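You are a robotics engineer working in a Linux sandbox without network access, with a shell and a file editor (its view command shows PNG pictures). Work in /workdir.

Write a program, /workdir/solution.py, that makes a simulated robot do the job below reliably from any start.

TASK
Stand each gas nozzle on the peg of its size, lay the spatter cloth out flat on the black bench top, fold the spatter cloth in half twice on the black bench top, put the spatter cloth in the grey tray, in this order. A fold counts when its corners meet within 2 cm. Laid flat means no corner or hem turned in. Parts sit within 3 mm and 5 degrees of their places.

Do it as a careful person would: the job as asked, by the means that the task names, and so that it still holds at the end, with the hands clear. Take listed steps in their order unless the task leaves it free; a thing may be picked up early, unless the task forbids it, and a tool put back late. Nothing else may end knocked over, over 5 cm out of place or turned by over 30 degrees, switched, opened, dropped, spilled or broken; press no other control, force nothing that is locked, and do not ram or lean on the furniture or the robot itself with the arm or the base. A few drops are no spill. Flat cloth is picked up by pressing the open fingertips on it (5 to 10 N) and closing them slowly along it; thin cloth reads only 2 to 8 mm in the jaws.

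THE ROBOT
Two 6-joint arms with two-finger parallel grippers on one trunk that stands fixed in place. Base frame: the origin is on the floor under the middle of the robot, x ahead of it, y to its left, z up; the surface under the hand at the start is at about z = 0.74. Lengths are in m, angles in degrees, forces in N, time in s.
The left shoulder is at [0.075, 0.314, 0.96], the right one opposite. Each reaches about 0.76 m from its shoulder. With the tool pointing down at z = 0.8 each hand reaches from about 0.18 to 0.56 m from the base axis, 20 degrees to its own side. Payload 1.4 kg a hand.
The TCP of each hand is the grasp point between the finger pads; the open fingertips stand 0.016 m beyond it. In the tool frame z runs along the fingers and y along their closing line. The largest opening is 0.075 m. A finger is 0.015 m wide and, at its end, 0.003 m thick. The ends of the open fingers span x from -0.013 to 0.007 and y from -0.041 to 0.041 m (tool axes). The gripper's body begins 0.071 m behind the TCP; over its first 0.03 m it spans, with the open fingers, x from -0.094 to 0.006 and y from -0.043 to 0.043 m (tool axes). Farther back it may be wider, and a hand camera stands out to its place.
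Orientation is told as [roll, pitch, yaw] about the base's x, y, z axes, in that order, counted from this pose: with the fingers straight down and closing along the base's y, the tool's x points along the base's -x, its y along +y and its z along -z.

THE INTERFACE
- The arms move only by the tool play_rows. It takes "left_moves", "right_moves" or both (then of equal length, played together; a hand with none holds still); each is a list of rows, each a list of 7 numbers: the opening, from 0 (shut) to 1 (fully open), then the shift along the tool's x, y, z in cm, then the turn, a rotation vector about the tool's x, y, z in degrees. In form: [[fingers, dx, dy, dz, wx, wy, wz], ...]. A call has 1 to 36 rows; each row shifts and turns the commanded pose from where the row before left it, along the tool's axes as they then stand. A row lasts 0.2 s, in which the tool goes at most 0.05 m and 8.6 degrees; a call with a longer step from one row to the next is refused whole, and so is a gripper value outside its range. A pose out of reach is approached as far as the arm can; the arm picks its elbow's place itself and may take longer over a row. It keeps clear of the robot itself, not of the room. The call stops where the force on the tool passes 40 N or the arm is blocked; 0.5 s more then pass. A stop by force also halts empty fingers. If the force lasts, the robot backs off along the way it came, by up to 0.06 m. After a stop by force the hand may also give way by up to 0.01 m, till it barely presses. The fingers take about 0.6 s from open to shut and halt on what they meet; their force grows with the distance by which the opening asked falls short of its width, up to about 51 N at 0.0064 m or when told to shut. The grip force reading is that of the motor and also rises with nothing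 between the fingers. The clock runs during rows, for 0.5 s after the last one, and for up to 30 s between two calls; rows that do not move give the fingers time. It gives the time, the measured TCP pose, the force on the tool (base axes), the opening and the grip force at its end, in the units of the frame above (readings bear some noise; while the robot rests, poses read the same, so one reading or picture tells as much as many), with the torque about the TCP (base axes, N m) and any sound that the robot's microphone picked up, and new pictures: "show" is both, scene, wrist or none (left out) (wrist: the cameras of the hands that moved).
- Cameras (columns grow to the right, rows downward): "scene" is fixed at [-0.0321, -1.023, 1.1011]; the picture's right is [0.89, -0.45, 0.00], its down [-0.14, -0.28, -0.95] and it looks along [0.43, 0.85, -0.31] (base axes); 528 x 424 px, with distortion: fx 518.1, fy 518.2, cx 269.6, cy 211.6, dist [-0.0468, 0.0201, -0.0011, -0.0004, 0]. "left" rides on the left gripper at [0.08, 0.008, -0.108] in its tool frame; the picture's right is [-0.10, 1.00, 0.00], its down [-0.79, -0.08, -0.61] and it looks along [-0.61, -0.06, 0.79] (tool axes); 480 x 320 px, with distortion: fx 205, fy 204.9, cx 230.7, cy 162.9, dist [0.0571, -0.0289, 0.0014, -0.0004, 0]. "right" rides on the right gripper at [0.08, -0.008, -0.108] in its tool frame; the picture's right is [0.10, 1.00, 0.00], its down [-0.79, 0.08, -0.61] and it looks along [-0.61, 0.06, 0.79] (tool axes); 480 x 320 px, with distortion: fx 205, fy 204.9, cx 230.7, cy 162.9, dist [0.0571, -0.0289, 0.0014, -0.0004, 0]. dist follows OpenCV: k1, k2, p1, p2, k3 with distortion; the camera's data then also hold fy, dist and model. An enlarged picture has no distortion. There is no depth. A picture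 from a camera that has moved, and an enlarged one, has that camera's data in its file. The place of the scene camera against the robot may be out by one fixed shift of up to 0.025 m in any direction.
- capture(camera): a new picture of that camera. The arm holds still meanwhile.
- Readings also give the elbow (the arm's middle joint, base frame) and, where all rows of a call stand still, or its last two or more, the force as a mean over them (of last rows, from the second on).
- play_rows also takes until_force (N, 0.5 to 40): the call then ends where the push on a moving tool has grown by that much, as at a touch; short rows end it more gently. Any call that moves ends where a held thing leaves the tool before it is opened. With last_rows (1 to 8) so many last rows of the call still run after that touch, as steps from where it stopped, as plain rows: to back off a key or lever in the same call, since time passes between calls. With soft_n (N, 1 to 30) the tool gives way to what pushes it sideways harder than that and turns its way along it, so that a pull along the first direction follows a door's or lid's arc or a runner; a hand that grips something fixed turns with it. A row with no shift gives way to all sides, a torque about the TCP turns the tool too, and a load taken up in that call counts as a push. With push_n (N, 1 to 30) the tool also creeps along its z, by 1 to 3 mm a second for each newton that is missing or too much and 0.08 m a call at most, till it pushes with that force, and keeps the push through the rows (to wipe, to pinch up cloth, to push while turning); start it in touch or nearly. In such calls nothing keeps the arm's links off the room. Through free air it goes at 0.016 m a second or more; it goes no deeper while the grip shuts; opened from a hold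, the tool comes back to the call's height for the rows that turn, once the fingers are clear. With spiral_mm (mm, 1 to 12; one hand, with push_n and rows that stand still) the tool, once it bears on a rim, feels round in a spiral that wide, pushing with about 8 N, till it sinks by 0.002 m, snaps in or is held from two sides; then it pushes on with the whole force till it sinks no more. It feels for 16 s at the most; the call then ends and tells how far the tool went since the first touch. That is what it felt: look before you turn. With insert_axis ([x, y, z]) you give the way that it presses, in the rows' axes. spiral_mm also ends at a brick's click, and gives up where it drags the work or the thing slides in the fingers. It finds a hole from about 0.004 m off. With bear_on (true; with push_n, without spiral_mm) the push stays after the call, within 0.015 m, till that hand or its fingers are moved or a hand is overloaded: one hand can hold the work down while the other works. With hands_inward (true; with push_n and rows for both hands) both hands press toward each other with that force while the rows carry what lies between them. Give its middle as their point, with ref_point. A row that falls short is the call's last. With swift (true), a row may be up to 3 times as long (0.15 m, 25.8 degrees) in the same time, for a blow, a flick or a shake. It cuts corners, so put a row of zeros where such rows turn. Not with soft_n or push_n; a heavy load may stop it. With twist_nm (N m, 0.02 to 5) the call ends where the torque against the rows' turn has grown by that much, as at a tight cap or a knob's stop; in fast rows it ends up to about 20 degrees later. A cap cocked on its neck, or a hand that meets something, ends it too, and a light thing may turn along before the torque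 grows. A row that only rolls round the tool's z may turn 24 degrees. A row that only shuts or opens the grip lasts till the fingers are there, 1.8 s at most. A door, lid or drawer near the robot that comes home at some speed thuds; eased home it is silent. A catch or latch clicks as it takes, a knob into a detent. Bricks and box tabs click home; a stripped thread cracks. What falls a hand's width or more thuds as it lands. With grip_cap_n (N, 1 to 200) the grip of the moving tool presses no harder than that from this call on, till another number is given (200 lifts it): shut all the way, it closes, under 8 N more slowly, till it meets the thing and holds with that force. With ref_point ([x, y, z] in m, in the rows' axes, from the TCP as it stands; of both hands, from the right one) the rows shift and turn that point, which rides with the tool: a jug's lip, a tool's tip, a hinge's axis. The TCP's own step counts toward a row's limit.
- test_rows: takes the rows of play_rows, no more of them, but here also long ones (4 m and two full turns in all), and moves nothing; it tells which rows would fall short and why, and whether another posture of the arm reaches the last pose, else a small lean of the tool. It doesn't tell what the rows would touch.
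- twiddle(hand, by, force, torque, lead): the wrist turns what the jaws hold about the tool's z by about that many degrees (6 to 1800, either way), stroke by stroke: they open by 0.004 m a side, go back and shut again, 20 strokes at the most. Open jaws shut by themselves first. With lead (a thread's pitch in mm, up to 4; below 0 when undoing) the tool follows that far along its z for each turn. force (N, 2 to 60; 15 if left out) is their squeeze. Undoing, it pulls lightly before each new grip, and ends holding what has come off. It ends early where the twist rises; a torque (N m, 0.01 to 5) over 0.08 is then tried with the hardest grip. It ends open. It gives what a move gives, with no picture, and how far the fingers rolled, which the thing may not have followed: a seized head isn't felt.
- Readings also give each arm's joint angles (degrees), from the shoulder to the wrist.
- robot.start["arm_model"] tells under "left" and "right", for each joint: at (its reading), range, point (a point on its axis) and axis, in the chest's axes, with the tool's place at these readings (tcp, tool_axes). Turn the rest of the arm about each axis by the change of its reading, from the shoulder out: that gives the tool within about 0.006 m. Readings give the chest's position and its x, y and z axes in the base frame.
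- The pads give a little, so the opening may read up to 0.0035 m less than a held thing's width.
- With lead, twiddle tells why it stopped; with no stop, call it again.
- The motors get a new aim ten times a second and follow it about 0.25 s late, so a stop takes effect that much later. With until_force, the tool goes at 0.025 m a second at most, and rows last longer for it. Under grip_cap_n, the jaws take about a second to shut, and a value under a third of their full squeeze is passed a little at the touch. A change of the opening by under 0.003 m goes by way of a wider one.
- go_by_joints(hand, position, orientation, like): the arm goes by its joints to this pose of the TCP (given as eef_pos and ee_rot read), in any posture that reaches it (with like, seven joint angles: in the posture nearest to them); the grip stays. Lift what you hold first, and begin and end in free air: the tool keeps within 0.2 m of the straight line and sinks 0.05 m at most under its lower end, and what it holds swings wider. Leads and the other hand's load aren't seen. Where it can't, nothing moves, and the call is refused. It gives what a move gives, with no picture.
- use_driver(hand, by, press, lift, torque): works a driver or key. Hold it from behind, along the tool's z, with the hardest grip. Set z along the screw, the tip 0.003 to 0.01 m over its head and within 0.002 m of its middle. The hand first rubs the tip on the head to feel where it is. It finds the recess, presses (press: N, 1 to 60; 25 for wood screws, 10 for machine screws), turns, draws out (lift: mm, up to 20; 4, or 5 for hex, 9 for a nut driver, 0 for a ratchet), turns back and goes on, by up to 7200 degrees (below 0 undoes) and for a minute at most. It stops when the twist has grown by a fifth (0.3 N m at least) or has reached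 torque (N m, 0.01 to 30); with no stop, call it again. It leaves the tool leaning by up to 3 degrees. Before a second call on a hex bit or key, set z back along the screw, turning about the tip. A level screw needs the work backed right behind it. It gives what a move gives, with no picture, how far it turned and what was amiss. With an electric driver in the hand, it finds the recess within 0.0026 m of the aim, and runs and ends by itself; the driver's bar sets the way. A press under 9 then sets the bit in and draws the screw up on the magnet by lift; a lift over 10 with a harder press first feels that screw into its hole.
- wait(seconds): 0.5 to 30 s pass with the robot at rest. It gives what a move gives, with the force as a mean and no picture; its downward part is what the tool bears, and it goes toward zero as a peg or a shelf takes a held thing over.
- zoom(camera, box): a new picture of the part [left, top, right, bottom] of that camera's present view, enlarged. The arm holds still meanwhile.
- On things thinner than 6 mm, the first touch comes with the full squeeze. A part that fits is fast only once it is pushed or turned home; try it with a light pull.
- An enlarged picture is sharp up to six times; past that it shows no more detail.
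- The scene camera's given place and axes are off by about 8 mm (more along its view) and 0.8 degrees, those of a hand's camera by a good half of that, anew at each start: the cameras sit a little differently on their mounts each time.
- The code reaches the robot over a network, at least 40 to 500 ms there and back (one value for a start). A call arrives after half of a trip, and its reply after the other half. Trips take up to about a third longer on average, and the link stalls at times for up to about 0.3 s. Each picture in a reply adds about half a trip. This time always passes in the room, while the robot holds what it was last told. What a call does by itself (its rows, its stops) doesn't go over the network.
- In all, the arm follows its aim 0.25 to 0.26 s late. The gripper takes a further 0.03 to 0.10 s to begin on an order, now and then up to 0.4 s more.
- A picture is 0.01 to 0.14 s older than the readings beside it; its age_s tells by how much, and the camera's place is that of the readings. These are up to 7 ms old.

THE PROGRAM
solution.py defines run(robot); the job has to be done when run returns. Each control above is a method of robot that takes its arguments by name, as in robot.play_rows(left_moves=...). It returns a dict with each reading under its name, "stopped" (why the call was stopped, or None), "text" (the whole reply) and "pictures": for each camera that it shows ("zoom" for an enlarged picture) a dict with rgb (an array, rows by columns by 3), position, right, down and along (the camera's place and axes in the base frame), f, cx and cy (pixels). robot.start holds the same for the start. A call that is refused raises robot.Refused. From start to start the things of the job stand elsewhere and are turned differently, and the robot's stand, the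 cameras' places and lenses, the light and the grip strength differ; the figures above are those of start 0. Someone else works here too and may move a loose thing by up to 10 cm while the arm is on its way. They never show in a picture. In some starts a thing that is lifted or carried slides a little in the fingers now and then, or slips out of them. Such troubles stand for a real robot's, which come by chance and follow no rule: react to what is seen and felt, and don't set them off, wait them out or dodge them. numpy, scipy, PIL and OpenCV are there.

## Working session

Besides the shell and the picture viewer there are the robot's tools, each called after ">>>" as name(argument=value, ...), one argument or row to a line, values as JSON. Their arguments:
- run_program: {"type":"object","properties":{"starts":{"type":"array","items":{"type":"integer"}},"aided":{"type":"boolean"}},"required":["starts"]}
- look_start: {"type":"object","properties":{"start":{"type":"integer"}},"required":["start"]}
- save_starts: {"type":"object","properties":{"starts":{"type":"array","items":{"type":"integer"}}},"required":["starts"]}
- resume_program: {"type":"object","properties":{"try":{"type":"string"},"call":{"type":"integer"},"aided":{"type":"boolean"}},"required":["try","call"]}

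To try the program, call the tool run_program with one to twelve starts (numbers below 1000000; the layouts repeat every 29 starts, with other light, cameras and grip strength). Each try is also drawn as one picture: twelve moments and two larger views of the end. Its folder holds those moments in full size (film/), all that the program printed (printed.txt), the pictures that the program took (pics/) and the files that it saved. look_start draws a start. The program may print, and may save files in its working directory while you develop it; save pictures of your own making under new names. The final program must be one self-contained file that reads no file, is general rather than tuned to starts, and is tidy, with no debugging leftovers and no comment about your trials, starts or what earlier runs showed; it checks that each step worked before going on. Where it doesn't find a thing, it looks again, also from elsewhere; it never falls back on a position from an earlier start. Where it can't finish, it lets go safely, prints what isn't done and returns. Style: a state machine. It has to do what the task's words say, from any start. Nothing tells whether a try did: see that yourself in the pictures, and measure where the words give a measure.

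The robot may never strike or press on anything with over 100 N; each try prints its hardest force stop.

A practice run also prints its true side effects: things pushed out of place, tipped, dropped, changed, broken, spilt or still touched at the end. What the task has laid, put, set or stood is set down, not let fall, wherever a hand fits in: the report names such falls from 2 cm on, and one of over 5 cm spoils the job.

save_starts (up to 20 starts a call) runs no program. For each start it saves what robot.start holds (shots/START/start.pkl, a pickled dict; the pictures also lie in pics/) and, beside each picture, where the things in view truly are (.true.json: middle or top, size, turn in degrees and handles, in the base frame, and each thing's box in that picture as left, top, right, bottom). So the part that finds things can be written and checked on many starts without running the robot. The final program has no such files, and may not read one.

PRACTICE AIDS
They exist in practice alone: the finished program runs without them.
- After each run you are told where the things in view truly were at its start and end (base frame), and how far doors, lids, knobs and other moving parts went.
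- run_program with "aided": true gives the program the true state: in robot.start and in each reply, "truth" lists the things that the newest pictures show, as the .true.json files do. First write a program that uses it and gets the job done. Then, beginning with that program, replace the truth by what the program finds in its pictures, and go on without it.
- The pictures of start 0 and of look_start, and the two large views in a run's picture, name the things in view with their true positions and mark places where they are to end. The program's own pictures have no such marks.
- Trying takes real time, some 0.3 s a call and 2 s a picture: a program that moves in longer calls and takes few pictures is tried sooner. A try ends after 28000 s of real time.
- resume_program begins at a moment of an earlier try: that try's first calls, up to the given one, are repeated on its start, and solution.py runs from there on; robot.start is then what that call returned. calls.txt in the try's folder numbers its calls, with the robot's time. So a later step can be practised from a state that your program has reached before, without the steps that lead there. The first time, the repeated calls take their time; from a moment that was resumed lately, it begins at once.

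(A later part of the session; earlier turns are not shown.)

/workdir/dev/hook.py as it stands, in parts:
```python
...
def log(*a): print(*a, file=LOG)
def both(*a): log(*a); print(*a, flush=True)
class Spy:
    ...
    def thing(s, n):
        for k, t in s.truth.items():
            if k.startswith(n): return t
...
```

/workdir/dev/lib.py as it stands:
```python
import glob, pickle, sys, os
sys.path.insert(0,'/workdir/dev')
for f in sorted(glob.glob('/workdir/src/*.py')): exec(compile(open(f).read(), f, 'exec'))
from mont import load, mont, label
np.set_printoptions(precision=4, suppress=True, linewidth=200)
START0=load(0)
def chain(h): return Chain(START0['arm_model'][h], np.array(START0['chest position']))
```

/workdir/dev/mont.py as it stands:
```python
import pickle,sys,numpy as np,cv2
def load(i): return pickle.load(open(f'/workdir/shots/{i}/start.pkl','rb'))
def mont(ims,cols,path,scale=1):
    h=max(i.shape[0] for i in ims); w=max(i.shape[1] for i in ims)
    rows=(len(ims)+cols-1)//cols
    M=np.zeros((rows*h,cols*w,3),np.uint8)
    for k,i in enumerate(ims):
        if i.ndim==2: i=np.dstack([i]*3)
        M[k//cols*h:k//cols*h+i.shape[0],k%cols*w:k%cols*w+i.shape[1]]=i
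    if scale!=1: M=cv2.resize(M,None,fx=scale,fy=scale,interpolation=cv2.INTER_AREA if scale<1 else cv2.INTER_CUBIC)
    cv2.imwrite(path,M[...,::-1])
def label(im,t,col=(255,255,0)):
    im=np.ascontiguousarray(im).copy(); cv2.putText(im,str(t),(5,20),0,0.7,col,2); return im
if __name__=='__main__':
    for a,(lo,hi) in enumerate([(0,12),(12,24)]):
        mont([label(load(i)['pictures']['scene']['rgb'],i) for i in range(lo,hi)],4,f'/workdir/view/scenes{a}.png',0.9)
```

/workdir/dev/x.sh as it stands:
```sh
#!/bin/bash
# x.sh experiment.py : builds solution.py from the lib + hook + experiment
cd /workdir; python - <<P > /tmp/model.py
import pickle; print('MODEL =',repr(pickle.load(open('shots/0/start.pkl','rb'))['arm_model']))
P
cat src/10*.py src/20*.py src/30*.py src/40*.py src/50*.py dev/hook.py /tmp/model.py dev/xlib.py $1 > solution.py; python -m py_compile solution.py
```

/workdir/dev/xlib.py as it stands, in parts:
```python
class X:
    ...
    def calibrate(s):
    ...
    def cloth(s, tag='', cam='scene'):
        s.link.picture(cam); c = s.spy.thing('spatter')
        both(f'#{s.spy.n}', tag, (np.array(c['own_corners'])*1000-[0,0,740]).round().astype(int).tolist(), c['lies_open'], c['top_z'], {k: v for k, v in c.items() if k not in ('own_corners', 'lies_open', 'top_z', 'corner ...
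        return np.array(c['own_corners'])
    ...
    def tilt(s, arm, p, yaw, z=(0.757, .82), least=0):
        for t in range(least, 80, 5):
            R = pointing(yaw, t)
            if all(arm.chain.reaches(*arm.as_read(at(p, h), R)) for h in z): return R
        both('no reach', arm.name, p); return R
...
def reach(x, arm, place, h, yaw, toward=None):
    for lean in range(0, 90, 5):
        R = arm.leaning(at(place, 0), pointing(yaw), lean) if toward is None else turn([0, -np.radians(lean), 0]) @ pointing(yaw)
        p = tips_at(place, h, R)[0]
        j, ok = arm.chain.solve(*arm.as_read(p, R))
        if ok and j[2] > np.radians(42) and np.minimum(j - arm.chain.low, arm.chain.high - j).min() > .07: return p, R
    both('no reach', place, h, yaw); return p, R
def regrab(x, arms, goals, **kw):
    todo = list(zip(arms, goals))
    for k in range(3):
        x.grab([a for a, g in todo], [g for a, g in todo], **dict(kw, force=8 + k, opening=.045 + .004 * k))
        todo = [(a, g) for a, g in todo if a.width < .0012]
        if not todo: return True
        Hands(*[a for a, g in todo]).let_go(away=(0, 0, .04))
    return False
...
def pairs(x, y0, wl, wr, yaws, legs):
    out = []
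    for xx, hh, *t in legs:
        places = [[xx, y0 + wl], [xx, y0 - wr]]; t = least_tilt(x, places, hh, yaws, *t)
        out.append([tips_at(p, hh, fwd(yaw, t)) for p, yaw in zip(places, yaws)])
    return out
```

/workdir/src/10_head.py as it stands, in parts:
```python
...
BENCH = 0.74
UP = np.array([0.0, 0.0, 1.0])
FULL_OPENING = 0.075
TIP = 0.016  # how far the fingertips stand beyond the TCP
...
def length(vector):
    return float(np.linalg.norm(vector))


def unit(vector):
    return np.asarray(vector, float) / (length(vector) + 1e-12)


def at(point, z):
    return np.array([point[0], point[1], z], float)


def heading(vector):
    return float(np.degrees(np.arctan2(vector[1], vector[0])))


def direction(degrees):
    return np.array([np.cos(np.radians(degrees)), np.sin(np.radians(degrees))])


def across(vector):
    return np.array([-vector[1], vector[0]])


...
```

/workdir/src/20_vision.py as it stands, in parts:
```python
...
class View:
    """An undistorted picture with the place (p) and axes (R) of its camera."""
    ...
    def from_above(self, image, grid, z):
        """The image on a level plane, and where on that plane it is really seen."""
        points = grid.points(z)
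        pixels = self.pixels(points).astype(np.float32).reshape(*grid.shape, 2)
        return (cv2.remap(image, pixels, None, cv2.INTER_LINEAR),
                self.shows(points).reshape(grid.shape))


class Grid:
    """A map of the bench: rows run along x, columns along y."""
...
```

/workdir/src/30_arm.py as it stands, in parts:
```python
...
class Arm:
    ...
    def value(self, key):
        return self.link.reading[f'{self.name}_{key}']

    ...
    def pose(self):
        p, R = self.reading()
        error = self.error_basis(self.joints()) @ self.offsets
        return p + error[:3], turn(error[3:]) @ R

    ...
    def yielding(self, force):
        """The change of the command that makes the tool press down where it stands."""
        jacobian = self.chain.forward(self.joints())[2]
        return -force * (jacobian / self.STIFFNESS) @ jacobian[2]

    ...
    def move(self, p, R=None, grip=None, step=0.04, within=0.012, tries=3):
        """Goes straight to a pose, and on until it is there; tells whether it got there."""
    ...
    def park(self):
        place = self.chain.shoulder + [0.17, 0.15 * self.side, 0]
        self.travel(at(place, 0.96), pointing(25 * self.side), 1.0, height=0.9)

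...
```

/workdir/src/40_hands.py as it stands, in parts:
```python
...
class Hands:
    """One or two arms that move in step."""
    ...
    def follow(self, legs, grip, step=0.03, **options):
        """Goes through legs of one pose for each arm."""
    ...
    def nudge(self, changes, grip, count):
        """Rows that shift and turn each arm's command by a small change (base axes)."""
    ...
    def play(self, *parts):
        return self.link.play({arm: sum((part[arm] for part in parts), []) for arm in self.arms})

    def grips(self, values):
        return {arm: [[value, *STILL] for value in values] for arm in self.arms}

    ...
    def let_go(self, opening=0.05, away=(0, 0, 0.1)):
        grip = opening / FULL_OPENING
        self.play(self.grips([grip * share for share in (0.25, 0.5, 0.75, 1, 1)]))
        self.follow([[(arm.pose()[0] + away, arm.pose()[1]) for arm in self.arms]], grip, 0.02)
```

View /workdir/view/a.png

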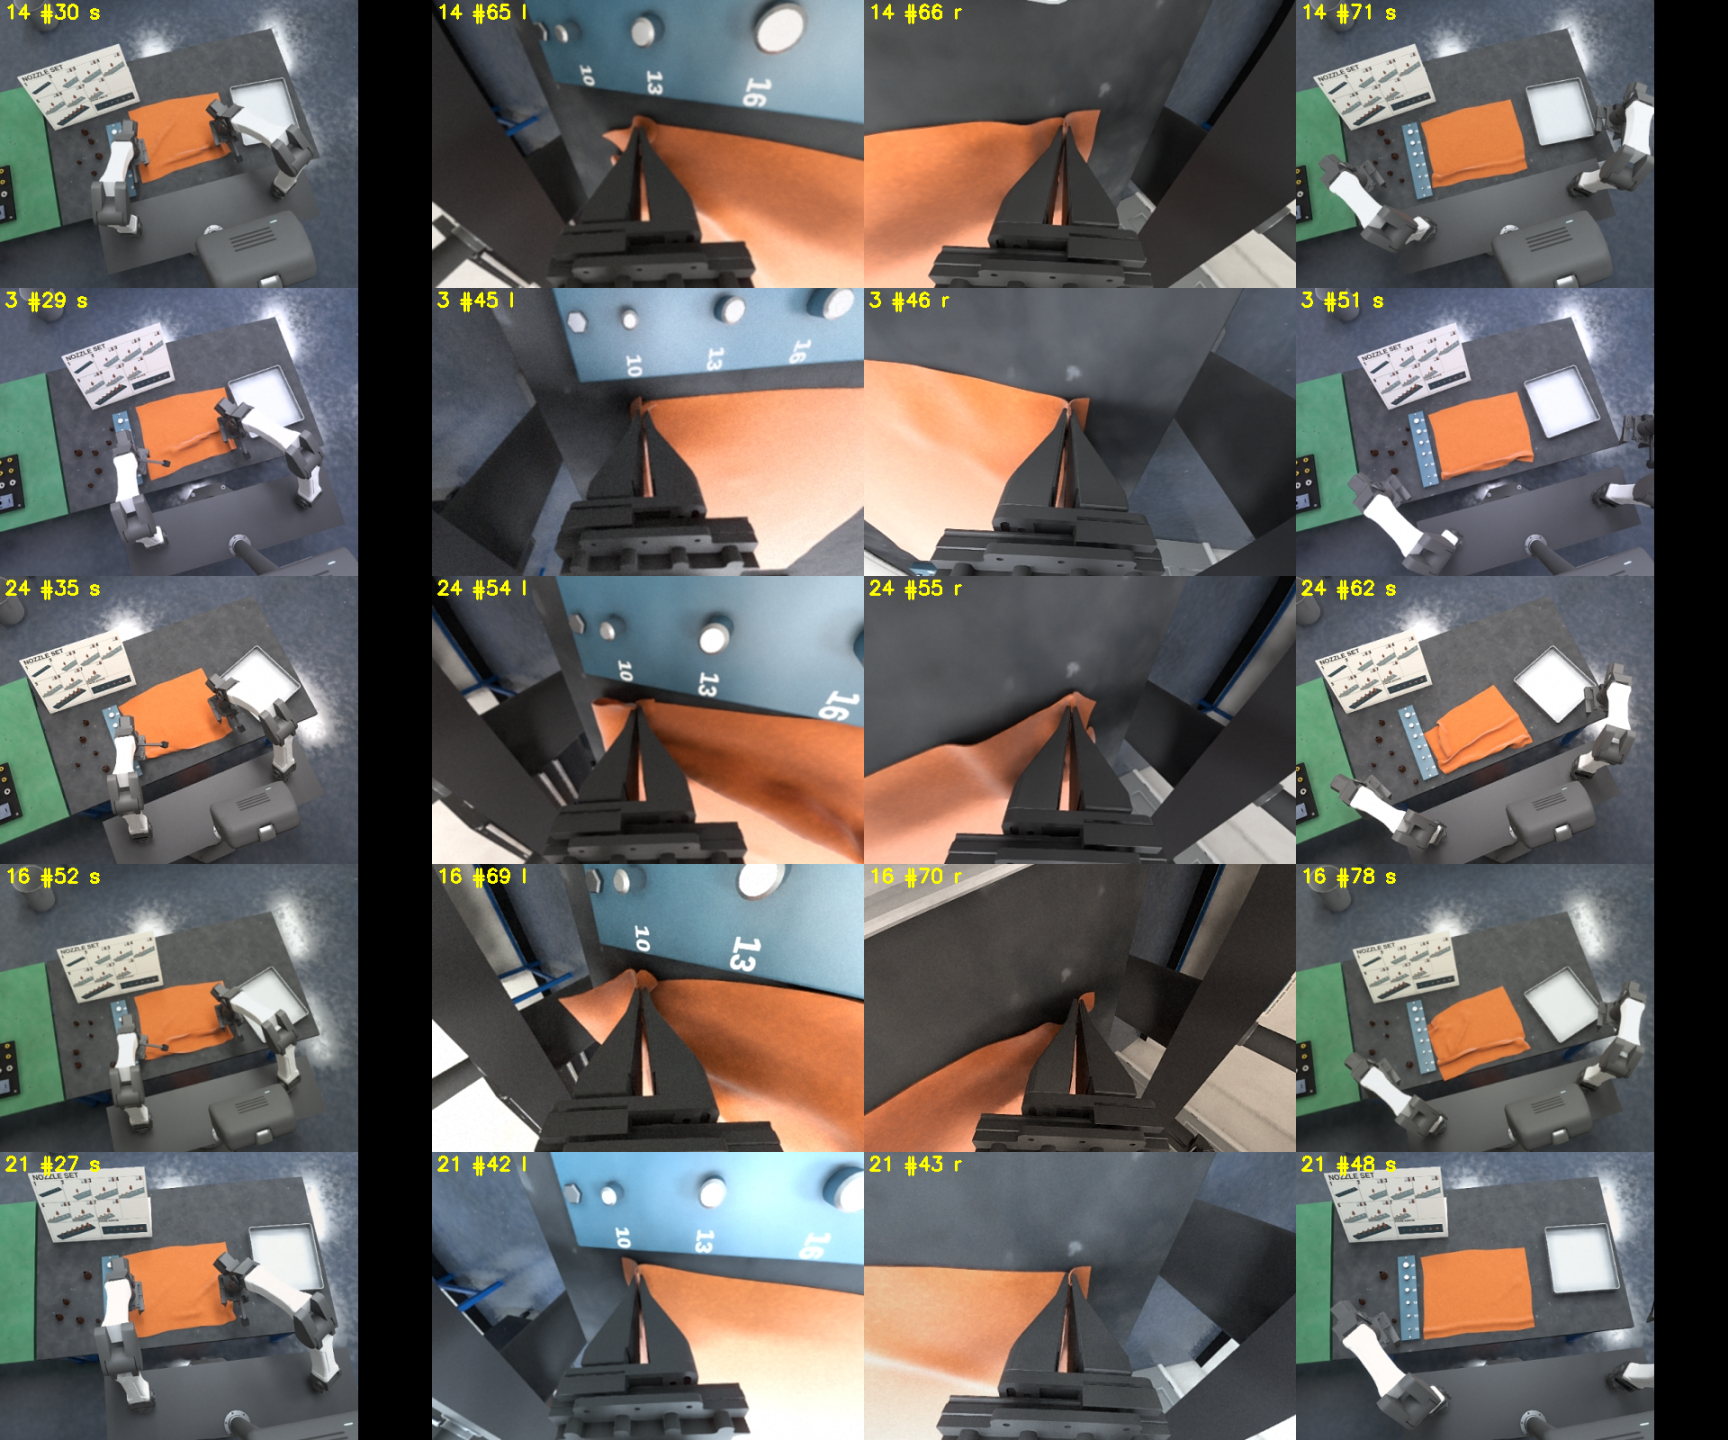

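```bash
cd /workdir
python - <<'E'
s=open('/workdir/src/40_hands.py').read()
s+='''
    def spread(self, ways, opening=0.045, force=4.0):
        """Undoes a pinch: sets the tips down and draws the outer one outward along the bench."""
        gaps = []
        for arm in self.arms:
            p, R = arm.pose()
            gaps.append(np.r_[0, 0, BENCH + 0.002 - (p + R[:, 2] * TIP)[2], 0, 0, 0] + arm.yielding(force))
        count = int(opening / 0.005)
        parting = self.nudge([np.r_[way * opening / 2, 0, 0, 0, 0] for way in ways], 0.0, count)
        for arm, rows in parting.items():
            parting[arm] = [[opening / FULL_OPENING * (k + 1) / count, *row[1:]]
                            for k, row in enumerate(rows)]
        self.play(self.nudge(gaps, 0.0, 5), parting, self.grips([opening / FULL_OPENING] * 2))
        self.before = [(arm.pose(), arm.value('ft_force')) for arm in self.arms]
        self.follow([[(arm.pose()[0] + UP * 0.1, arm.pose()[1]) for arm in self.arms]],
                    opening / FULL_OPENING, 0.02)
'''
open('/workdir/src/40_hands.py','w').write(s)
E
cat > dev/x12.py <<'E'
def pass1(x, h0):
    L, R = x.L, x.R; H = Hands(L, R)
    c = x.cloth('start')[:, :2]
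    bx, by = x.spy.thing('black')['top'][:2]
    u = unit(c[3] - c[0]); v = across(u)
    p, yaw = c[0] + u * .030 + v * .010, heading(-v)
    RL = x.tilt(L, p, yaw)
    if not regrab(x, [L], [(p, RL)], top=.004): return
    h = heading(c[3] - c[1]) + 38.5; ey = direction(h); ex = -across(ey)
    q = c[1] + ey * .32 + ex * .08
    L.play(L.rows([(at(p, .80), RL, 0), (*reach(x, L, q, .12, yaw / 2), 0)], .02))
    c = x.cloth('aside')[:, :2]
    p = c[1] + ey * .034 + ex * .014
    if not regrab(x, [R], [(p, x.tilt(R, p, h - 90))]): return
    R.move(R.pose()[0] + UP * .06, step=.015, tries=1)
    y0 = by + .017; xn = max(.21, bx - .32)
    P = lambda *legs: pairs(x, y0, .185, .175, (0, 0), legs)
    H.follow(P((xn + .12, .2), (xn + .22, .35), (xn + .37, .35)), 0); x.cloth('up')
    H.follow(P((xn + .37, h0), (xn + .23, h0 * .55), (xn + .12, .045), (xn + .07, .02)), 0, .02)
    H.let_go()
    return x.cloth('p1')[:, :2]
def pass2(x, c, h0, top, unp):
    L, R = x.L, x.R; H = Hands(L, R)
    bx, by = x.spy.thing('black')['top'][:2]
    ey = unit(c[0] - c[1]); ex = -across(ey); yaw = heading(ex)
    el, er = unit(c[3] - c[0]), unit(c[2] - c[1])
    pl, pr = c[0] - across(el) * .032 + el * .013, c[1] + across(er) * .032 + er * .013
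    if not regrab(x, [L, R], [(pl, x.tilt(L, pl, heading(el))), (pr, x.tilt(R, pr, heading(er)))]): return
    y0 = by + .017; xn = max(.21, bx - .32); w = length(L.pose()[0] - R.pose()[0]) / 2 + .4 * (.44 - length(c[0] - c[1])) - .002
    P = lambda *legs: pairs(x, y0, w, w, (0, 0), legs)
    if top:
        H.follow(P((xn + .1, .10), (xn + .17, .25), (xn + .26, .33), (xn + .37, .33)), 0); x.cloth('up')
        H.follow(P((xn + .37, h0), (xn + .22, h0 * .55), (xn + .09, .04), (xn + .013, .01)), 0, .02)
    else:
        H.follow(P((xn + .1, .08), (xn + .17, .16), (xn + .09, .06), (xn + .013, .01)), 0, .02)
    x.cloth('down'); both('w', round(w, 3))
    if unp: H.spread([np.array([0, 1.]), np.array([0, -1.])]); both([b[1] for b in H.before])
    else: H.let_go()
    L.park(); R.park()
    return x.cloth('p2')[:, :2]
def go(x):
    x.calibrate(); x.R.park()
    V = {1: (.22, 1, 1), 14: (.22, 1, 0), 3: (.18, 1, 1), 24: (.18, 1, 0), 5: (.22, 0, 1), 10: (.18, 0, 1), 16: (.2, 0, 0)}[x.k]
    c = pass1(x, V[0])
    if c is not None: pass2(x, c, *V)
E
dev/x.sh dev/x12.py
```

```text
(no output)
```

>>> run_program(
  starts=[1,14,3,24,5,10,16],
  aided=true,
)

```text
start 1: the program ran to its end; ended at 125 s after 55 calls; force stops 0; side effects: none; picture: runs/025_start1/film.png
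truly, at the start (base frame, m): ten millimetre gas nozzle middle [0.388, 0.447, 0.756], turned -37.0 degrees; thirteen millimetre gas nozzle middle [0.467, 0.362, 0.758], turned -84.0 degrees; sixteen millimetre gas nozzle middle [0.412, 0.398, 0.759], turned -49.0 degrees; nineteen millimetre gas nozzle middle [0.491, 0.42, 0.761], turned -2.0 degrees; twenty-two millimetre gas nozzle middle [0.573, 0.395, 0.762], turned 152.0 degrees; twenty-five millimetre gas nozzle middle [0.499, 0.472, 0.763], turned 113.0 degrees; spatter cloth middle [0.43, 0.041, 0.745], its own corners [[0.397, 0.009, 0.744], [0.306, -0.185, 0.741], [0.324, -0.053, 0.742], [0.591, 0.266, 0.765]], 51% lying open; black bench top top [0.55, 0.02, 0.74], turned -90.0 degrees; grey tray top [0.436, -0.385, 0.744], turned -109.0 degrees
truly, at the end (base frame, m): ten millimetre gas nozzle middle [0.388, 0.447, 0.756], turned -37.0 degrees; thirteen millimetre gas nozzle middle [0.467, 0.362, 0.758], turned -84.0 degrees; sixteen millimetre gas nozzle middle [0.412, 0.398, 0.759], turned -49.0 degrees; nineteen millimetre gas nozzle middle [0.491, 0.42, 0.761], turned -2.0 degrees; twenty-two millimetre gas nozzle middle [0.573, 0.395, 0.762], turned 152.0 degrees; twenty-five millimetre gas nozzle middle [0.499, 0.472, 0.763], turned 113.0 degrees; spatter cloth middle [0.414, 0.031, 0.742], its own corners [[0.236, 0.259, 0.741], [0.236, -0.18, 0.741], [0.549, -0.189, 0.741], [0.544, 0.245, 0.741]], 97% lying open; black bench top top [0.55, 0.02, 0.74], turned -90.0 degrees; grey tray top [0.436, -0.385, 0.744], turned -109.0 degrees; grey tray middle [0.436, -0.385, 0.757], turned -109.0 degrees
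#4 start [[397, 9, 4], [306, -185, 1], [324, -53, 2], [591, 266, 25]] 0.51 0.768 {}
pinch left 0.0022 1 tip [-2.  2.  3.] roll -0.1 9.2 moved [1. 0. 1.]
#13 aside [[363, 129, 95], [307, -185, 1], [323, -53, 2], [561, 272, 25]] 0.55 0.867 {}
pinch right 0.0025 6 tip [ 2. -1. -0.] roll -0.7 9.7 moved [-1. -1.  1.]
#28 up [[612, 214, 366], [598, -140, 343], [670, -151, 94], [596, 229, 75]] 0.14 1.131 {}
#32 p1 [[225, 245, 1], [291, -174, 2], [638, -134, 1], [534, 267, 1]] 0.95 0.762 {}
pinch left 0.0022 7 tip [ 2. -1.  0.] roll 0.2 5.1 moved [ 1. -9.  3.]
pinch right 0.0022 7 tip [-2. -1.  0.] roll -0.6 8.2 moved [-1. 11.  7.]
#48 up [[596, 212, 313], [596, -134, 320], [633, -192, 80], [618, 241, 66]] 0.16 1.111 {}
#50 down [[238, 226, 1], [239, -145, 1], [549, -188, 1], [544, 246, 1]] 0.9 0.764 {}
w 0.174
[[0.2, -2.0, 1.2], [0.6, 4.0, 2.5]]
#55 p2 [[236, 259, 1], [236, -180, 1], [549, -189, 1], [544, 245, 1]] 0.97 0.754 {}
real 325

start 14: the program ran to its end; ended at 114 s after 53 calls; force stops 0; side effects: none; picture: runs/025_start14/film.png
truly, at the start (base frame, m): ten millimetre gas nozzle middle [0.405, 0.496, 0.756], turned 58.0 degrees; thirteen millimetre gas nozzle middle [0.295, 0.395, 0.758], turned -3.0 degrees; sixteen millimetre gas nozzle middle [0.34, 0.44, 0.759], turned -85.0 degrees; nineteen millimetre gas nozzle middle [0.488, 0.425, 0.761], turned 105.0 degrees; twenty-two millimetre gas nozzle middle [0.538, 0.446, 0.762], turned 90.0 degrees; twenty-five millimetre gas nozzle middle [0.411, 0.404, 0.763], turned 34.0 degrees; spatter cloth middle [0.346, 0.026, 0.745], its own corners [[0.308, 0.0, 0.744], [0.187, -0.177, 0.741], [0.226, -0.05, 0.742], [0.541, 0.222, 0.765]], 52% lying open; black bench top top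 [0.5, 0.02, 0.74], turned -90.0 degrees; grey tray top [0.422, -0.388, 0.744], turned -93.0 degrees; wide bush middle [0.345, 0.84, 0.757], turned -90.0 degrees; corner boss middle [0.4, 0.84, 0.757], turned -90.0 degrees; wide bush middle [0.345, 0.89, 0.757], turned -90.0 degrees
truly, at the end (base frame, m): ten millimetre gas nozzle middle [0.405, 0.496, 0.756], turned 58.0 degrees; thirteen millimetre gas nozzle middle [0.295, 0.395, 0.758], turned -3.0 degrees; sixteen millimetre gas nozzle middle [0.34, 0.44, 0.759], turned -85.0 degrees; nineteen millimetre gas nozzle middle [0.488, 0.425, 0.761], turned 105.0 degrees; twenty-two millimetre gas nozzle middle [0.538, 0.446, 0.762], turned 90.0 degrees; twenty-five millimetre gas nozzle middle [0.411, 0.404, 0.763], turned 34.0 degrees; spatter cloth middle [0.392, 0.033, 0.742], its own corners [[0.215, 0.251, 0.745], [0.22, -0.172, 0.743], [0.562, -0.189, 0.741], [0.525, 0.244, 0.741]], 97% lying open; black bench top top [0.5, 0.02, 0.74], turned -90.0 degrees; grey tray top [0.422, -0.388, 0.744], turned -93.0 degrees; grey tray middle [0.422, -0.388, 0.757], turned -93.0 degrees
#4 start [[308, 0, 4], [187, -177, 1], [226, -50, 2], [541, 222, 25]] 0.52 0.768 {}
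pinch left 0.002 1 tip [ 1. -1. -0.] roll -0.0 7.4 moved [-2. -0.  1.]
#13 aside [[295, 131, 102], [188, -173, 1], [227, -45, 2], [517, 237, 23]] 0.55 0.873 {}
pinch right 0.0024 4 tip [-1. -1.  2.] roll -1.5 6.3 moved [-2.  3.  4.]
#26 up [[597, 215, 344], [573, -154, 338], [649, -182, 91], [617, 206, 55]] 0.15 1.127 {}
#30 p1 [[213, 230, 1], [272, -188, 1], [612, -169, 1], [562, 264, 1]] 0.97 0.758 {}
pinch left 0.0022 7 tip [ 2. -0.  0.] roll -0.4 3.1 moved [  3. -10.   2.]
pinch right 0.0022 7 tip [ 1. -1. -0.] roll -1.7 7.0 moved [-1.  8.  1.]
#46 up [[577, 213, 303], [571, -145, 315], [589, -197, 78], [601, 236, 69]] 0.17 1.11 {}
#48 down [[215, 226, 1], [219, -148, 1], [562, -189, 1], [524, 244, 1]] 0.93 0.763 {}
w 0.175
#53 p2 [[215, 251, 5], [220, -172, 3], [562, -189, 1], [525, 244, 1]] 0.97 0.759 {}
real 283

start 3: the program ran to its end; ended at 94 s after 45 calls; force stops 0; side effects: none; picture: runs/025_start3/film.png
truly, at the start (base frame, m): ten millimetre gas nozzle middle [0.576, 0.411, 0.756], turned 22.0 degrees; thirteen millimetre gas nozzle middle [0.347, 0.555, 0.758], turned 43.0 degrees; sixteen millimetre gas nozzle middle [0.516, 0.437, 0.759], turned 3.0 degrees; nineteen millimetre gas nozzle middle [0.486, 0.507, 0.761], turned 97.0 degrees; twenty-two millimetre gas nozzle middle [0.401, 0.509, 0.762], turned -118.0 degrees; twenty-five millimetre gas nozzle middle [0.506, 0.582, 0.763], turned 49.0 degrees; spatter cloth middle [0.509, 0.082, 0.745], its own corners [[0.477, 0.049, 0.744], [0.394, -0.148, 0.741], [0.406, -0.016, 0.742], [0.662, 0.312, 0.765]], 51% lying open; black bench top top [0.6, 0.07, 0.74], turned -90.0 degrees; grey tray top [0.519, -0.32, 0.744], turned -85.0 degrees
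truly, at the end (base frame, m): ten millimetre gas nozzle middle [0.576, 0.411, 0.756], turned 22.0 degrees; thirteen millimetre gas nozzle middle [0.347, 0.555, 0.758], turned 43.0 degrees; sixteen millimetre gas nozzle middle [0.516, 0.437, 0.759], turned 3.0 degrees; nineteen millimetre gas nozzle middle [0.486, 0.507, 0.761], turned 97.0 degrees; twenty-two millimetre gas nozzle middle [0.401, 0.509, 0.762], turned -118.0 degrees; twenty-five millimetre gas nozzle middle [0.506, 0.582, 0.763], turned 49.0 degrees; spatter cloth middle [0.467, 0.079, 0.741], its own corners [[0.285, 0.289, 0.741], [0.291, -0.134, 0.742], [0.642, -0.14, 0.741], [0.632, 0.3, 0.741]], 100% lying open; black bench top top [0.6, 0.07, 0.74], turned -90.0 degrees; grey tray top [0.519, -0.32, 0.744], turned -85.0 degrees; grey tray middle [0.519, -0.32, 0.757], turned -85.0 degrees
#4 start [[477, 49, 4], [394, -148, 1], [406, -16, 2], [662, 312, 25]] 0.51 0.768 {}
pinch left 0.0025 1 tip [-2.  0.  0.] roll -0.1 9.8 moved [-1.  1.  2.]
#13 aside [[437, 169, 97], [393, -147, 1], [406, -14, 2], [645, 315, 23]] 0.54 0.87 {}
pinch right 0.0024 3 tip [ 1.  0. -0.] roll -1.2 6.6 moved [-1.  2.  1.]
#25 up [[664, 267, 362], [649, -101, 344], [679, -155, 106], [679, 268, 70]] 0.22 1.136 {}
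#29 p1 [[282, 285, 1], [345, -130, 1], [666, -117, 1], [632, 321, 1]] 0.96 0.763 {}
pinch left 0.0022 1 tip [ 1. -1. -1.] roll -0.1 6.4 moved [ 1. -9.  1.]
pinch right 0.0022 1 tip [ 1. -1.  0.] roll -1.6 8.3 moved [-1.  9.  1.]
#38 up [[650, 258, 304], [649, -97, 305], [692, -137, 63], [690, 298, 71]] 0.21 1.101 {}
#40 down [[289, 276, 1], [295, -97, 1], [639, -137, 1], [637, 303, 1]] 0.96 0.763 {}
w 0.175
[[-0.2, -1.3, 1.3], [0.4, 3.4, 3.6]]
#45 p2 [[285, 289, 1], [291, -134, 2], [642, -140, 1], [632, 300, 1]] 1.0 0.757 {}
real 260

start 24: the program ran to its end; ended at 114 s after 54 calls; force stops 0; side effects: none; picture: runs/025_start24/film.png
truly, at the start (base frame, m): ten millimetre gas nozzle middle [0.445, 0.476, 0.756], turned -54.0 degrees; thirteen millimetre gas nozzle middle [0.465, 0.385, 0.758], turned 42.0 degrees; sixteen millimetre gas nozzle middle [0.304, 0.328, 0.759], turned -142.0 degrees; nineteen millimetre gas nozzle middle [0.616, 0.382, 0.761], turned 107.0 degrees; twenty-two millimetre gas nozzle middle [0.546, 0.419, 0.762], turned 110.0 degrees; twenty-five millimetre gas nozzle middle [0.381, 0.366, 0.763], turned -153.0 degrees; spatter cloth middle [0.501, -0.042, 0.745], its own corners [[0.464, -0.07, 0.744], [0.352, -0.252, 0.741], [0.384, -0.123, 0.742], [0.686, 0.163, 0.765]], 52% lying open; black bench top top [0.6, -0.03, 0.74], turned -90.0 degrees; grey tray top [0.484, -0.429, 0.744], turned -70.0 degrees; grey tray middle [0.484, -0.429, 0.757], turned -70.0 degrees; wide bush middle [0.445, 0.79, 0.757], turned -90.0 degrees
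truly, at the end (base frame, m): ten millimetre gas nozzle middle [0.445, 0.476, 0.756], turned -54.0 degrees; thirteen millimetre gas nozzle middle [0.465, 0.385, 0.758], turned 42.0 degrees; sixteen millimetre gas nozzle middle [0.304, 0.328, 0.759], turned -142.0 degrees; nineteen millimetre gas nozzle middle [0.616, 0.382, 0.761], turned 107.0 degrees; twenty-two millimetre gas nozzle middle [0.546, 0.419, 0.762], turned 110.0 degrees; twenty-five millimetre gas nozzle middle [0.381, 0.366, 0.763], turned -153.0 degrees; spatter cloth middle [0.464, -0.019, 0.741], its own corners [[0.288, 0.203, 0.741], [0.288, -0.221, 0.742], [0.596, -0.24, 0.741], [0.6, 0.195, 0.741]], 94% lying open; black bench top top [0.6, -0.03, 0.74], turned -90.0 degrees; grey tray top [0.484, -0.429, 0.744], turned -70.0 degrees; grey tray middle [0.484, -0.429, 0.757], turned -70.0 degrees
#4 start [[464, -70, 4], [352, -252, 1], [384, -123, 2], [686, 163, 25]] 0.52 0.768 {}
pinch left 0.002 2 tip [-1.  1.  3.] roll -0.1 7.9 moved [ 2. -2.  2.]
#14 aside [[437, 52, 99], [352, -251, 1], [385, -120, 2], [654, 179, 24]] 0.55 0.871 {}
pinch right 0.0024 7 tip [ 1. -0. -2.] roll -1.1 9.8 moved [-0. -1.  1.]
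#31 up [[662, 160, 365], [654, -188, 336], [732, -203, 93], [633, 182, 73]] 0.15 1.126 {}
#35 p1 [[281, 185, 1], [348, -236, 1], [693, -194, 1], [558, 215, 2]] 0.93 0.76 {}
pinch left 0.0024 4 tip [ 1. -1. -1.] roll -0.1 8.2 moved [ 3. -9.  1.]
pinch right 0.0024 4 tip [-0. -1. -2.] roll -0.8 7.3 moved [-2.  9.  1.]
#47 up [[652, 164, 305], [653, -183, 311], [660, -244, 83], [664, 191, 70]] 0.16 1.109 {}
#49 down [[289, 173, 1], [292, -200, 1], [596, -240, 1], [601, 195, 1]] 0.9 0.766 {}
w 0.175
#54 p2 [[288, 203, 1], [288, -221, 2], [596, -240, 1], [600, 195, 1]] 0.94 0.753 {}
real 300

start 5: the program ran to its end; ended at 87 s after 47 calls; force stops 0; side effects: none; picture: runs/025_start5/film.png
truly, at the start (base frame, m): ten millimetre gas nozzle middle [0.416, 0.41, 0.756], turned 133.0 degrees; thirteen millimetre gas nozzle middle [0.365, 0.492, 0.758], turned -154.0 degrees; sixteen millimetre gas nozzle middle [0.306, 0.417, 0.759], turned -116.0 degrees; nineteen millimetre gas nozzle middle [0.567, 0.499, 0.761], turned -131.0 degrees; twenty-two millimetre gas nozzle middle [0.473, 0.343, 0.762], turned -62.0 degrees; twenty-five millimetre gas nozzle middle [0.604, 0.345, 0.763], turned -87.0 degrees; spatter cloth middle [0.462, -0.047, 0.745], its own corners [[0.424, -0.073, 0.744], [0.306, -0.252, 0.741], [0.343, -0.124, 0.742], [0.654, 0.153, 0.765]], 52% lying open; black bench top top [0.6, -0.03, 0.74], turned -90.0 degrees; grey tray top [0.469, -0.455, 0.744], turned -95.0 degrees; wide bush middle [0.445, 0.79, 0.757], turned -90.0 degrees; corner boss middle [0.5, 0.79, 0.757], turned -90.0 degrees
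truly, at the end (base frame, m): ten millimetre gas nozzle middle [0.416, 0.41, 0.756], turned 133.0 degrees; thirteen millimetre gas nozzle middle [0.365, 0.492, 0.758], turned -154.0 degrees; sixteen millimetre gas nozzle middle [0.306, 0.417, 0.759], turned -116.0 degrees; nineteen millimetre gas nozzle middle [0.567, 0.499, 0.761], turned -131.0 degrees; twenty-two millimetre gas nozzle middle [0.473, 0.343, 0.762], turned -62.0 degrees; twenty-five millimetre gas nozzle middle [0.604, 0.345, 0.763], turned -87.0 degrees; spatter cloth middle [0.457, -0.016, 0.741], its own corners [[0.274, 0.209, 0.741], [0.283, -0.23, 0.741], [0.635, -0.234, 0.741], [0.625, 0.204, 0.741]], 100% lying open; black bench top top [0.6, -0.03, 0.74], turned -90.0 degrees; grey tray top [0.469, -0.455, 0.744], turned -95.0 degrees; grey tray middle [0.469, -0.455, 0.757], turned -95.0 degrees
#4 start [[424, -73, 4], [306, -252, 1], [343, -124, 2], [654, 153, 25]] 0.52 0.768 {}
pinch left 0.0023 3 tip [-1.  1.  3.] roll -0.1 8.2 moved [ 1. -1.  1.]
#15 aside [[407, 57, 91], [305, -246, 1], [344, -118, 2], [605, 173, 25]] 0.53 0.868 {}
pinch right 0.0023 3 tip [ 0.  0. -1.] roll -0.8 7.1 moved [-1.  1.  1.]
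#27 up [[660, 165, 368], [647, -180, 335], [764, -194, 106], [674, 182, 78]] 0.21 1.13 {}
#31 p1 [[270, 190, 1], [343, -225, 1], [689, -188, 1], [621, 223, 1]] 0.96 0.758 {}
pinch left 0.0023 3 tip [ 2. -1. -0.] roll -0.2 8.4 moved [ 0. -8.  5.]
pinch right 0.0023 3 tip [ 2. -0. -1.] roll -1.0 7.1 moved [-1. 12.  9.]
#42 down [[282, 169, 1], [288, -197, 1], [633, -235, 1], [624, 205, 1]] 0.95 0.768 {}
w 0.174
[[-0.8, -2.2, 1.9], [0.9, 2.2, 3.3]]
#47 p2 [[274, 209, 1], [283, -230, 1], [635, -234, 1], [625, 204, 1]] 1.0 0.746 {}
real 232

start 10: the program ran to its end; ended at 101 s after 43 calls; force stops 0; side effects: none; picture: runs/025_start10/film.png
truly, at the start (base frame, m): ten millimetre gas nozzle middle [0.449, 0.48, 0.756], turned 47.0 degrees; thirteen millimetre gas nozzle middle [0.584, 0.433, 0.758], turned 77.0 degrees; sixteen millimetre gas nozzle middle [0.323, 0.357, 0.759], turned -120.0 degrees; nineteen millimetre gas nozzle middle [0.382, 0.352, 0.761], turned 14.0 degrees; twenty-two millimetre gas nozzle middle [0.637, 0.454, 0.762], turned 86.0 degrees; twenty-five millimetre gas nozzle middle [0.469, 0.361, 0.763], turned 137.0 degrees; spatter cloth middle [0.44, -0.046, 0.745], its own corners [[0.4, -0.069, 0.744], [0.267, -0.236, 0.741], [0.315, -0.112, 0.742], [0.649, 0.135, 0.765]], 52% lying open; black bench top top [0.6, -0.03, 0.74], turned -90.0 degrees; grey tray top [0.508, -0.455, 0.744], turned -92.0 degrees
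truly, at the end (base frame, m): ten millimetre gas nozzle middle [0.449, 0.48, 0.756], turned 47.0 degrees; thirteen millimetre gas nozzle middle [0.584, 0.433, 0.758], turned 77.0 degrees; sixteen millimetre gas nozzle middle [0.323, 0.357, 0.759], turned -120.0 degrees; nineteen millimetre gas nozzle middle [0.382, 0.352, 0.761], turned 14.0 degrees; twenty-two millimetre gas nozzle middle [0.637, 0.454, 0.762], turned 86.0 degrees; twenty-five millimetre gas nozzle middle [0.469, 0.361, 0.763], turned 137.0 degrees; spatter cloth middle [0.458, -0.023, 0.742], its own corners [[0.27, 0.197, 0.741], [0.289, -0.242, 0.741], [0.642, -0.234, 0.741], [0.55, 0.188, 0.741]], 97% lying open; black bench top top [0.6, -0.03, 0.74], turned -90.0 degrees; grey tray top [0.508, -0.455, 0.744], turned -92.0 degrees; grey tray middle [0.508, -0.455, 0.757], turned -92.0 degrees; wide bush middle [0.445, 0.79, 0.757], turned -90.0 degrees
#4 start [[400, -69, 4], [267, -236, 1], [315, -112, 2], [649, 135, 25]] 0.52 0.768 {}
pinch left 0.0023 1 tip [ 0. -0.  2.] roll -0.0 10.0 moved [ 7. -8. 19.]
#13 aside [[394, 52, 111], [267, -235, 1], [315, -109, 2], [622, 152, 23]] 0.55 0.879 {}
pinch right 0.0027 2 tip [ 0. -0.  4.] roll 0.0 7.1 moved [-1.  2.  0.]
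#24 up [[659, 161, 360], [648, -197, 339], [717, -243, 99], [648, 164, 67]] 0.13 1.132 {}
#28 p1 [[284, 181, 1], [352, -237, 1], [700, -201, 2], [560, 211, 2]] 0.92 0.761 {}
pinch left 0.0027 2 tip [ 3. -2. -1.] roll -0.2 6.5 moved [ 4. -9.  2.]
pinch right 0.0027 2 tip [-0. -0.  4.] roll 0.4 6.6 moved [-2. 11.  1.]
#38 down [[279, 170, 1], [288, -200, 1], [639, -233, 1], [553, 191, 2]] 0.9 0.766 {}
w 0.173
[[1.2, -1.8, 1.5], [1.7, 3.8, 7.4]]
#43 p2 [[270, 197, 1], [289, -242, 1], [642, -234, 1], [550, 188, 1]] 0.97 0.76 {}
real 263

start 16: the program ran to its end; ended at 95 s after 54 calls; force stops 0; side effects: none; picture: runs/025_start16/film.png
truly, at the start (base frame, m): ten millimetre gas nozzle middle [0.509, 0.462, 0.756], turned 104.0 degrees; thirteen millimetre gas nozzle middle [0.572, 0.454, 0.758], turned 134.0 degrees; sixteen millimetre gas nozzle middle [0.584, 0.519, 0.759], turned -167.0 degrees; nineteen millimetre gas nozzle middle [0.449, 0.542, 0.761], turned -46.0 degrees; twenty-two millimetre gas nozzle middle [0.389, 0.542, 0.762], turned -120.0 degrees; twenty-five millimetre gas nozzle middle [0.351, 0.387, 0.763], turned 68.0 degrees; spatter cloth middle [0.45, 0.046, 0.745], its own corners [[0.417, 0.014, 0.744], [0.323, -0.178, 0.741], [0.342, -0.046, 0.742], [0.614, 0.269, 0.765]], 51% lying open; black bench top top [0.6, 0.02, 0.74], turned -90.0 degrees; grey tray top [0.45, -0.38, 0.744], turned -72.0 degrees; wide bush middle [0.445, 0.84, 0.757], turned -90.0 degrees; grey tray middle [0.45, -0.38, 0.757], turned -72.0 degrees
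truly, at the end (base frame, m): ten millimetre gas nozzle middle [0.509, 0.462, 0.756], turned 104.0 degrees; thirteen millimetre gas nozzle middle [0.572, 0.454, 0.758], turned 134.0 degrees; sixteen millimetre gas nozzle middle [0.584, 0.519, 0.759], turned -167.0 degrees; nineteen millimetre gas nozzle middle [0.449, 0.542, 0.761], turned -46.0 degrees; twenty-two millimetre gas nozzle middle [0.389, 0.542, 0.762], turned -120.0 degrees; twenty-five millimetre gas nozzle middle [0.351, 0.387, 0.763], turned 68.0 degrees; spatter cloth middle [0.453, 0.035, 0.741], its own corners [[0.272, 0.241, 0.741], [0.285, -0.164, 0.741], [0.626, -0.183, 0.745], [0.623, 0.254, 0.741]], 99% lying open; black bench top top [0.6, 0.02, 0.74], turned -90.0 degrees; grey tray top [0.45, -0.38, 0.744], turned -72.0 degrees; grey tray middle [0.45, -0.38, 0.757], turned -72.0 degrees
#4 start [[417, 14, 4], [323, -178, 1], [342, -46, 2], [614, 269, 25]] 0.51 0.768 {}
pinch left 0.0023 1 tip [ 2. -1.  0.] roll -0.1 6.9 moved [-2.  1. 13.]
#13 aside [[383, 128, 114], [323, -177, 1], [341, -43, 2], [574, 277, 22]] 0.53 0.883 {}
pinch right 0.0023 7 tip [-1. -1.  1.] roll 1.0 6.6 moved [0. 1. 2.]
#29 up [[654, 199, 358], [656, -144, 345], [692, -183, 77], [690, 239, 60]] 0.15 1.115 {}
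#33 p1 [[273, 242, 1], [349, -174, 1], [679, -129, 1], [620, 271, 1]] 0.89 0.768 {}
pinch left 0.0023 7 tip [-1.  1. -2.] roll 0.4 8.1 moved [ 1. -4.  0.]
pinch right 0.002 7 tip [1. 0. 1.] roll 0.6 10.0 moved [-2.  3.  1.]
#49 down [[282, 226, 1], [297, -165, 1], [626, -183, 5], [623, 255, 1]] 0.96 0.769 {}
w 0.181
#54 p2 [[272, 241, 1], [285, -164, 1], [626, -183, 5], [623, 254, 1]] 0.99 0.758 {}
real 251
```

```bash
cd /workdir; cat > dev/crop.py <<'E'
#!/usr/bin/env python3
# crop.py out cols run=idx ... : scene pictures rectified to a top view of the cloth area
exec(open('/workdir/dev/lib.py').read())
out,cols=sys.argv[1],int(sys.argv[2]); ims=[]
for a in sys.argv[3:]:
    run,sel=a.split('='); P=pickle.load(open(f'/workdir/runs/{run}/log.pkl','rb'))
    by=[t['top'][1] for p in P for t in (p['truth'] or []) if t['name'].startswith('black')][0]
    S=[p for p in P if p['cam']=='scene']
    for i in sel.split(','):
        p=S[int(i)]; v=View(p); g=Grid([.15,by-.32],[.76,by+.34],.002)
        im,_=v.from_above(v.rgb,g,.742); im=im[::-1,::-1].copy()
        ims.append(label(im,f"{run.split('start')[-1]} #{p['n']}"))
mont(ims,cols,f'/workdir/view/{out}.png',1.0)
E
python dev/crop.py a 5 025_start1=-4,-1 025_start14=-4,-1 025_start3=-4,-1 025_start24=-4,-1 025_start5=-3,-1 025_start10=-3,-1 025_start16=-3,-1
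```

```text
(no output)
```

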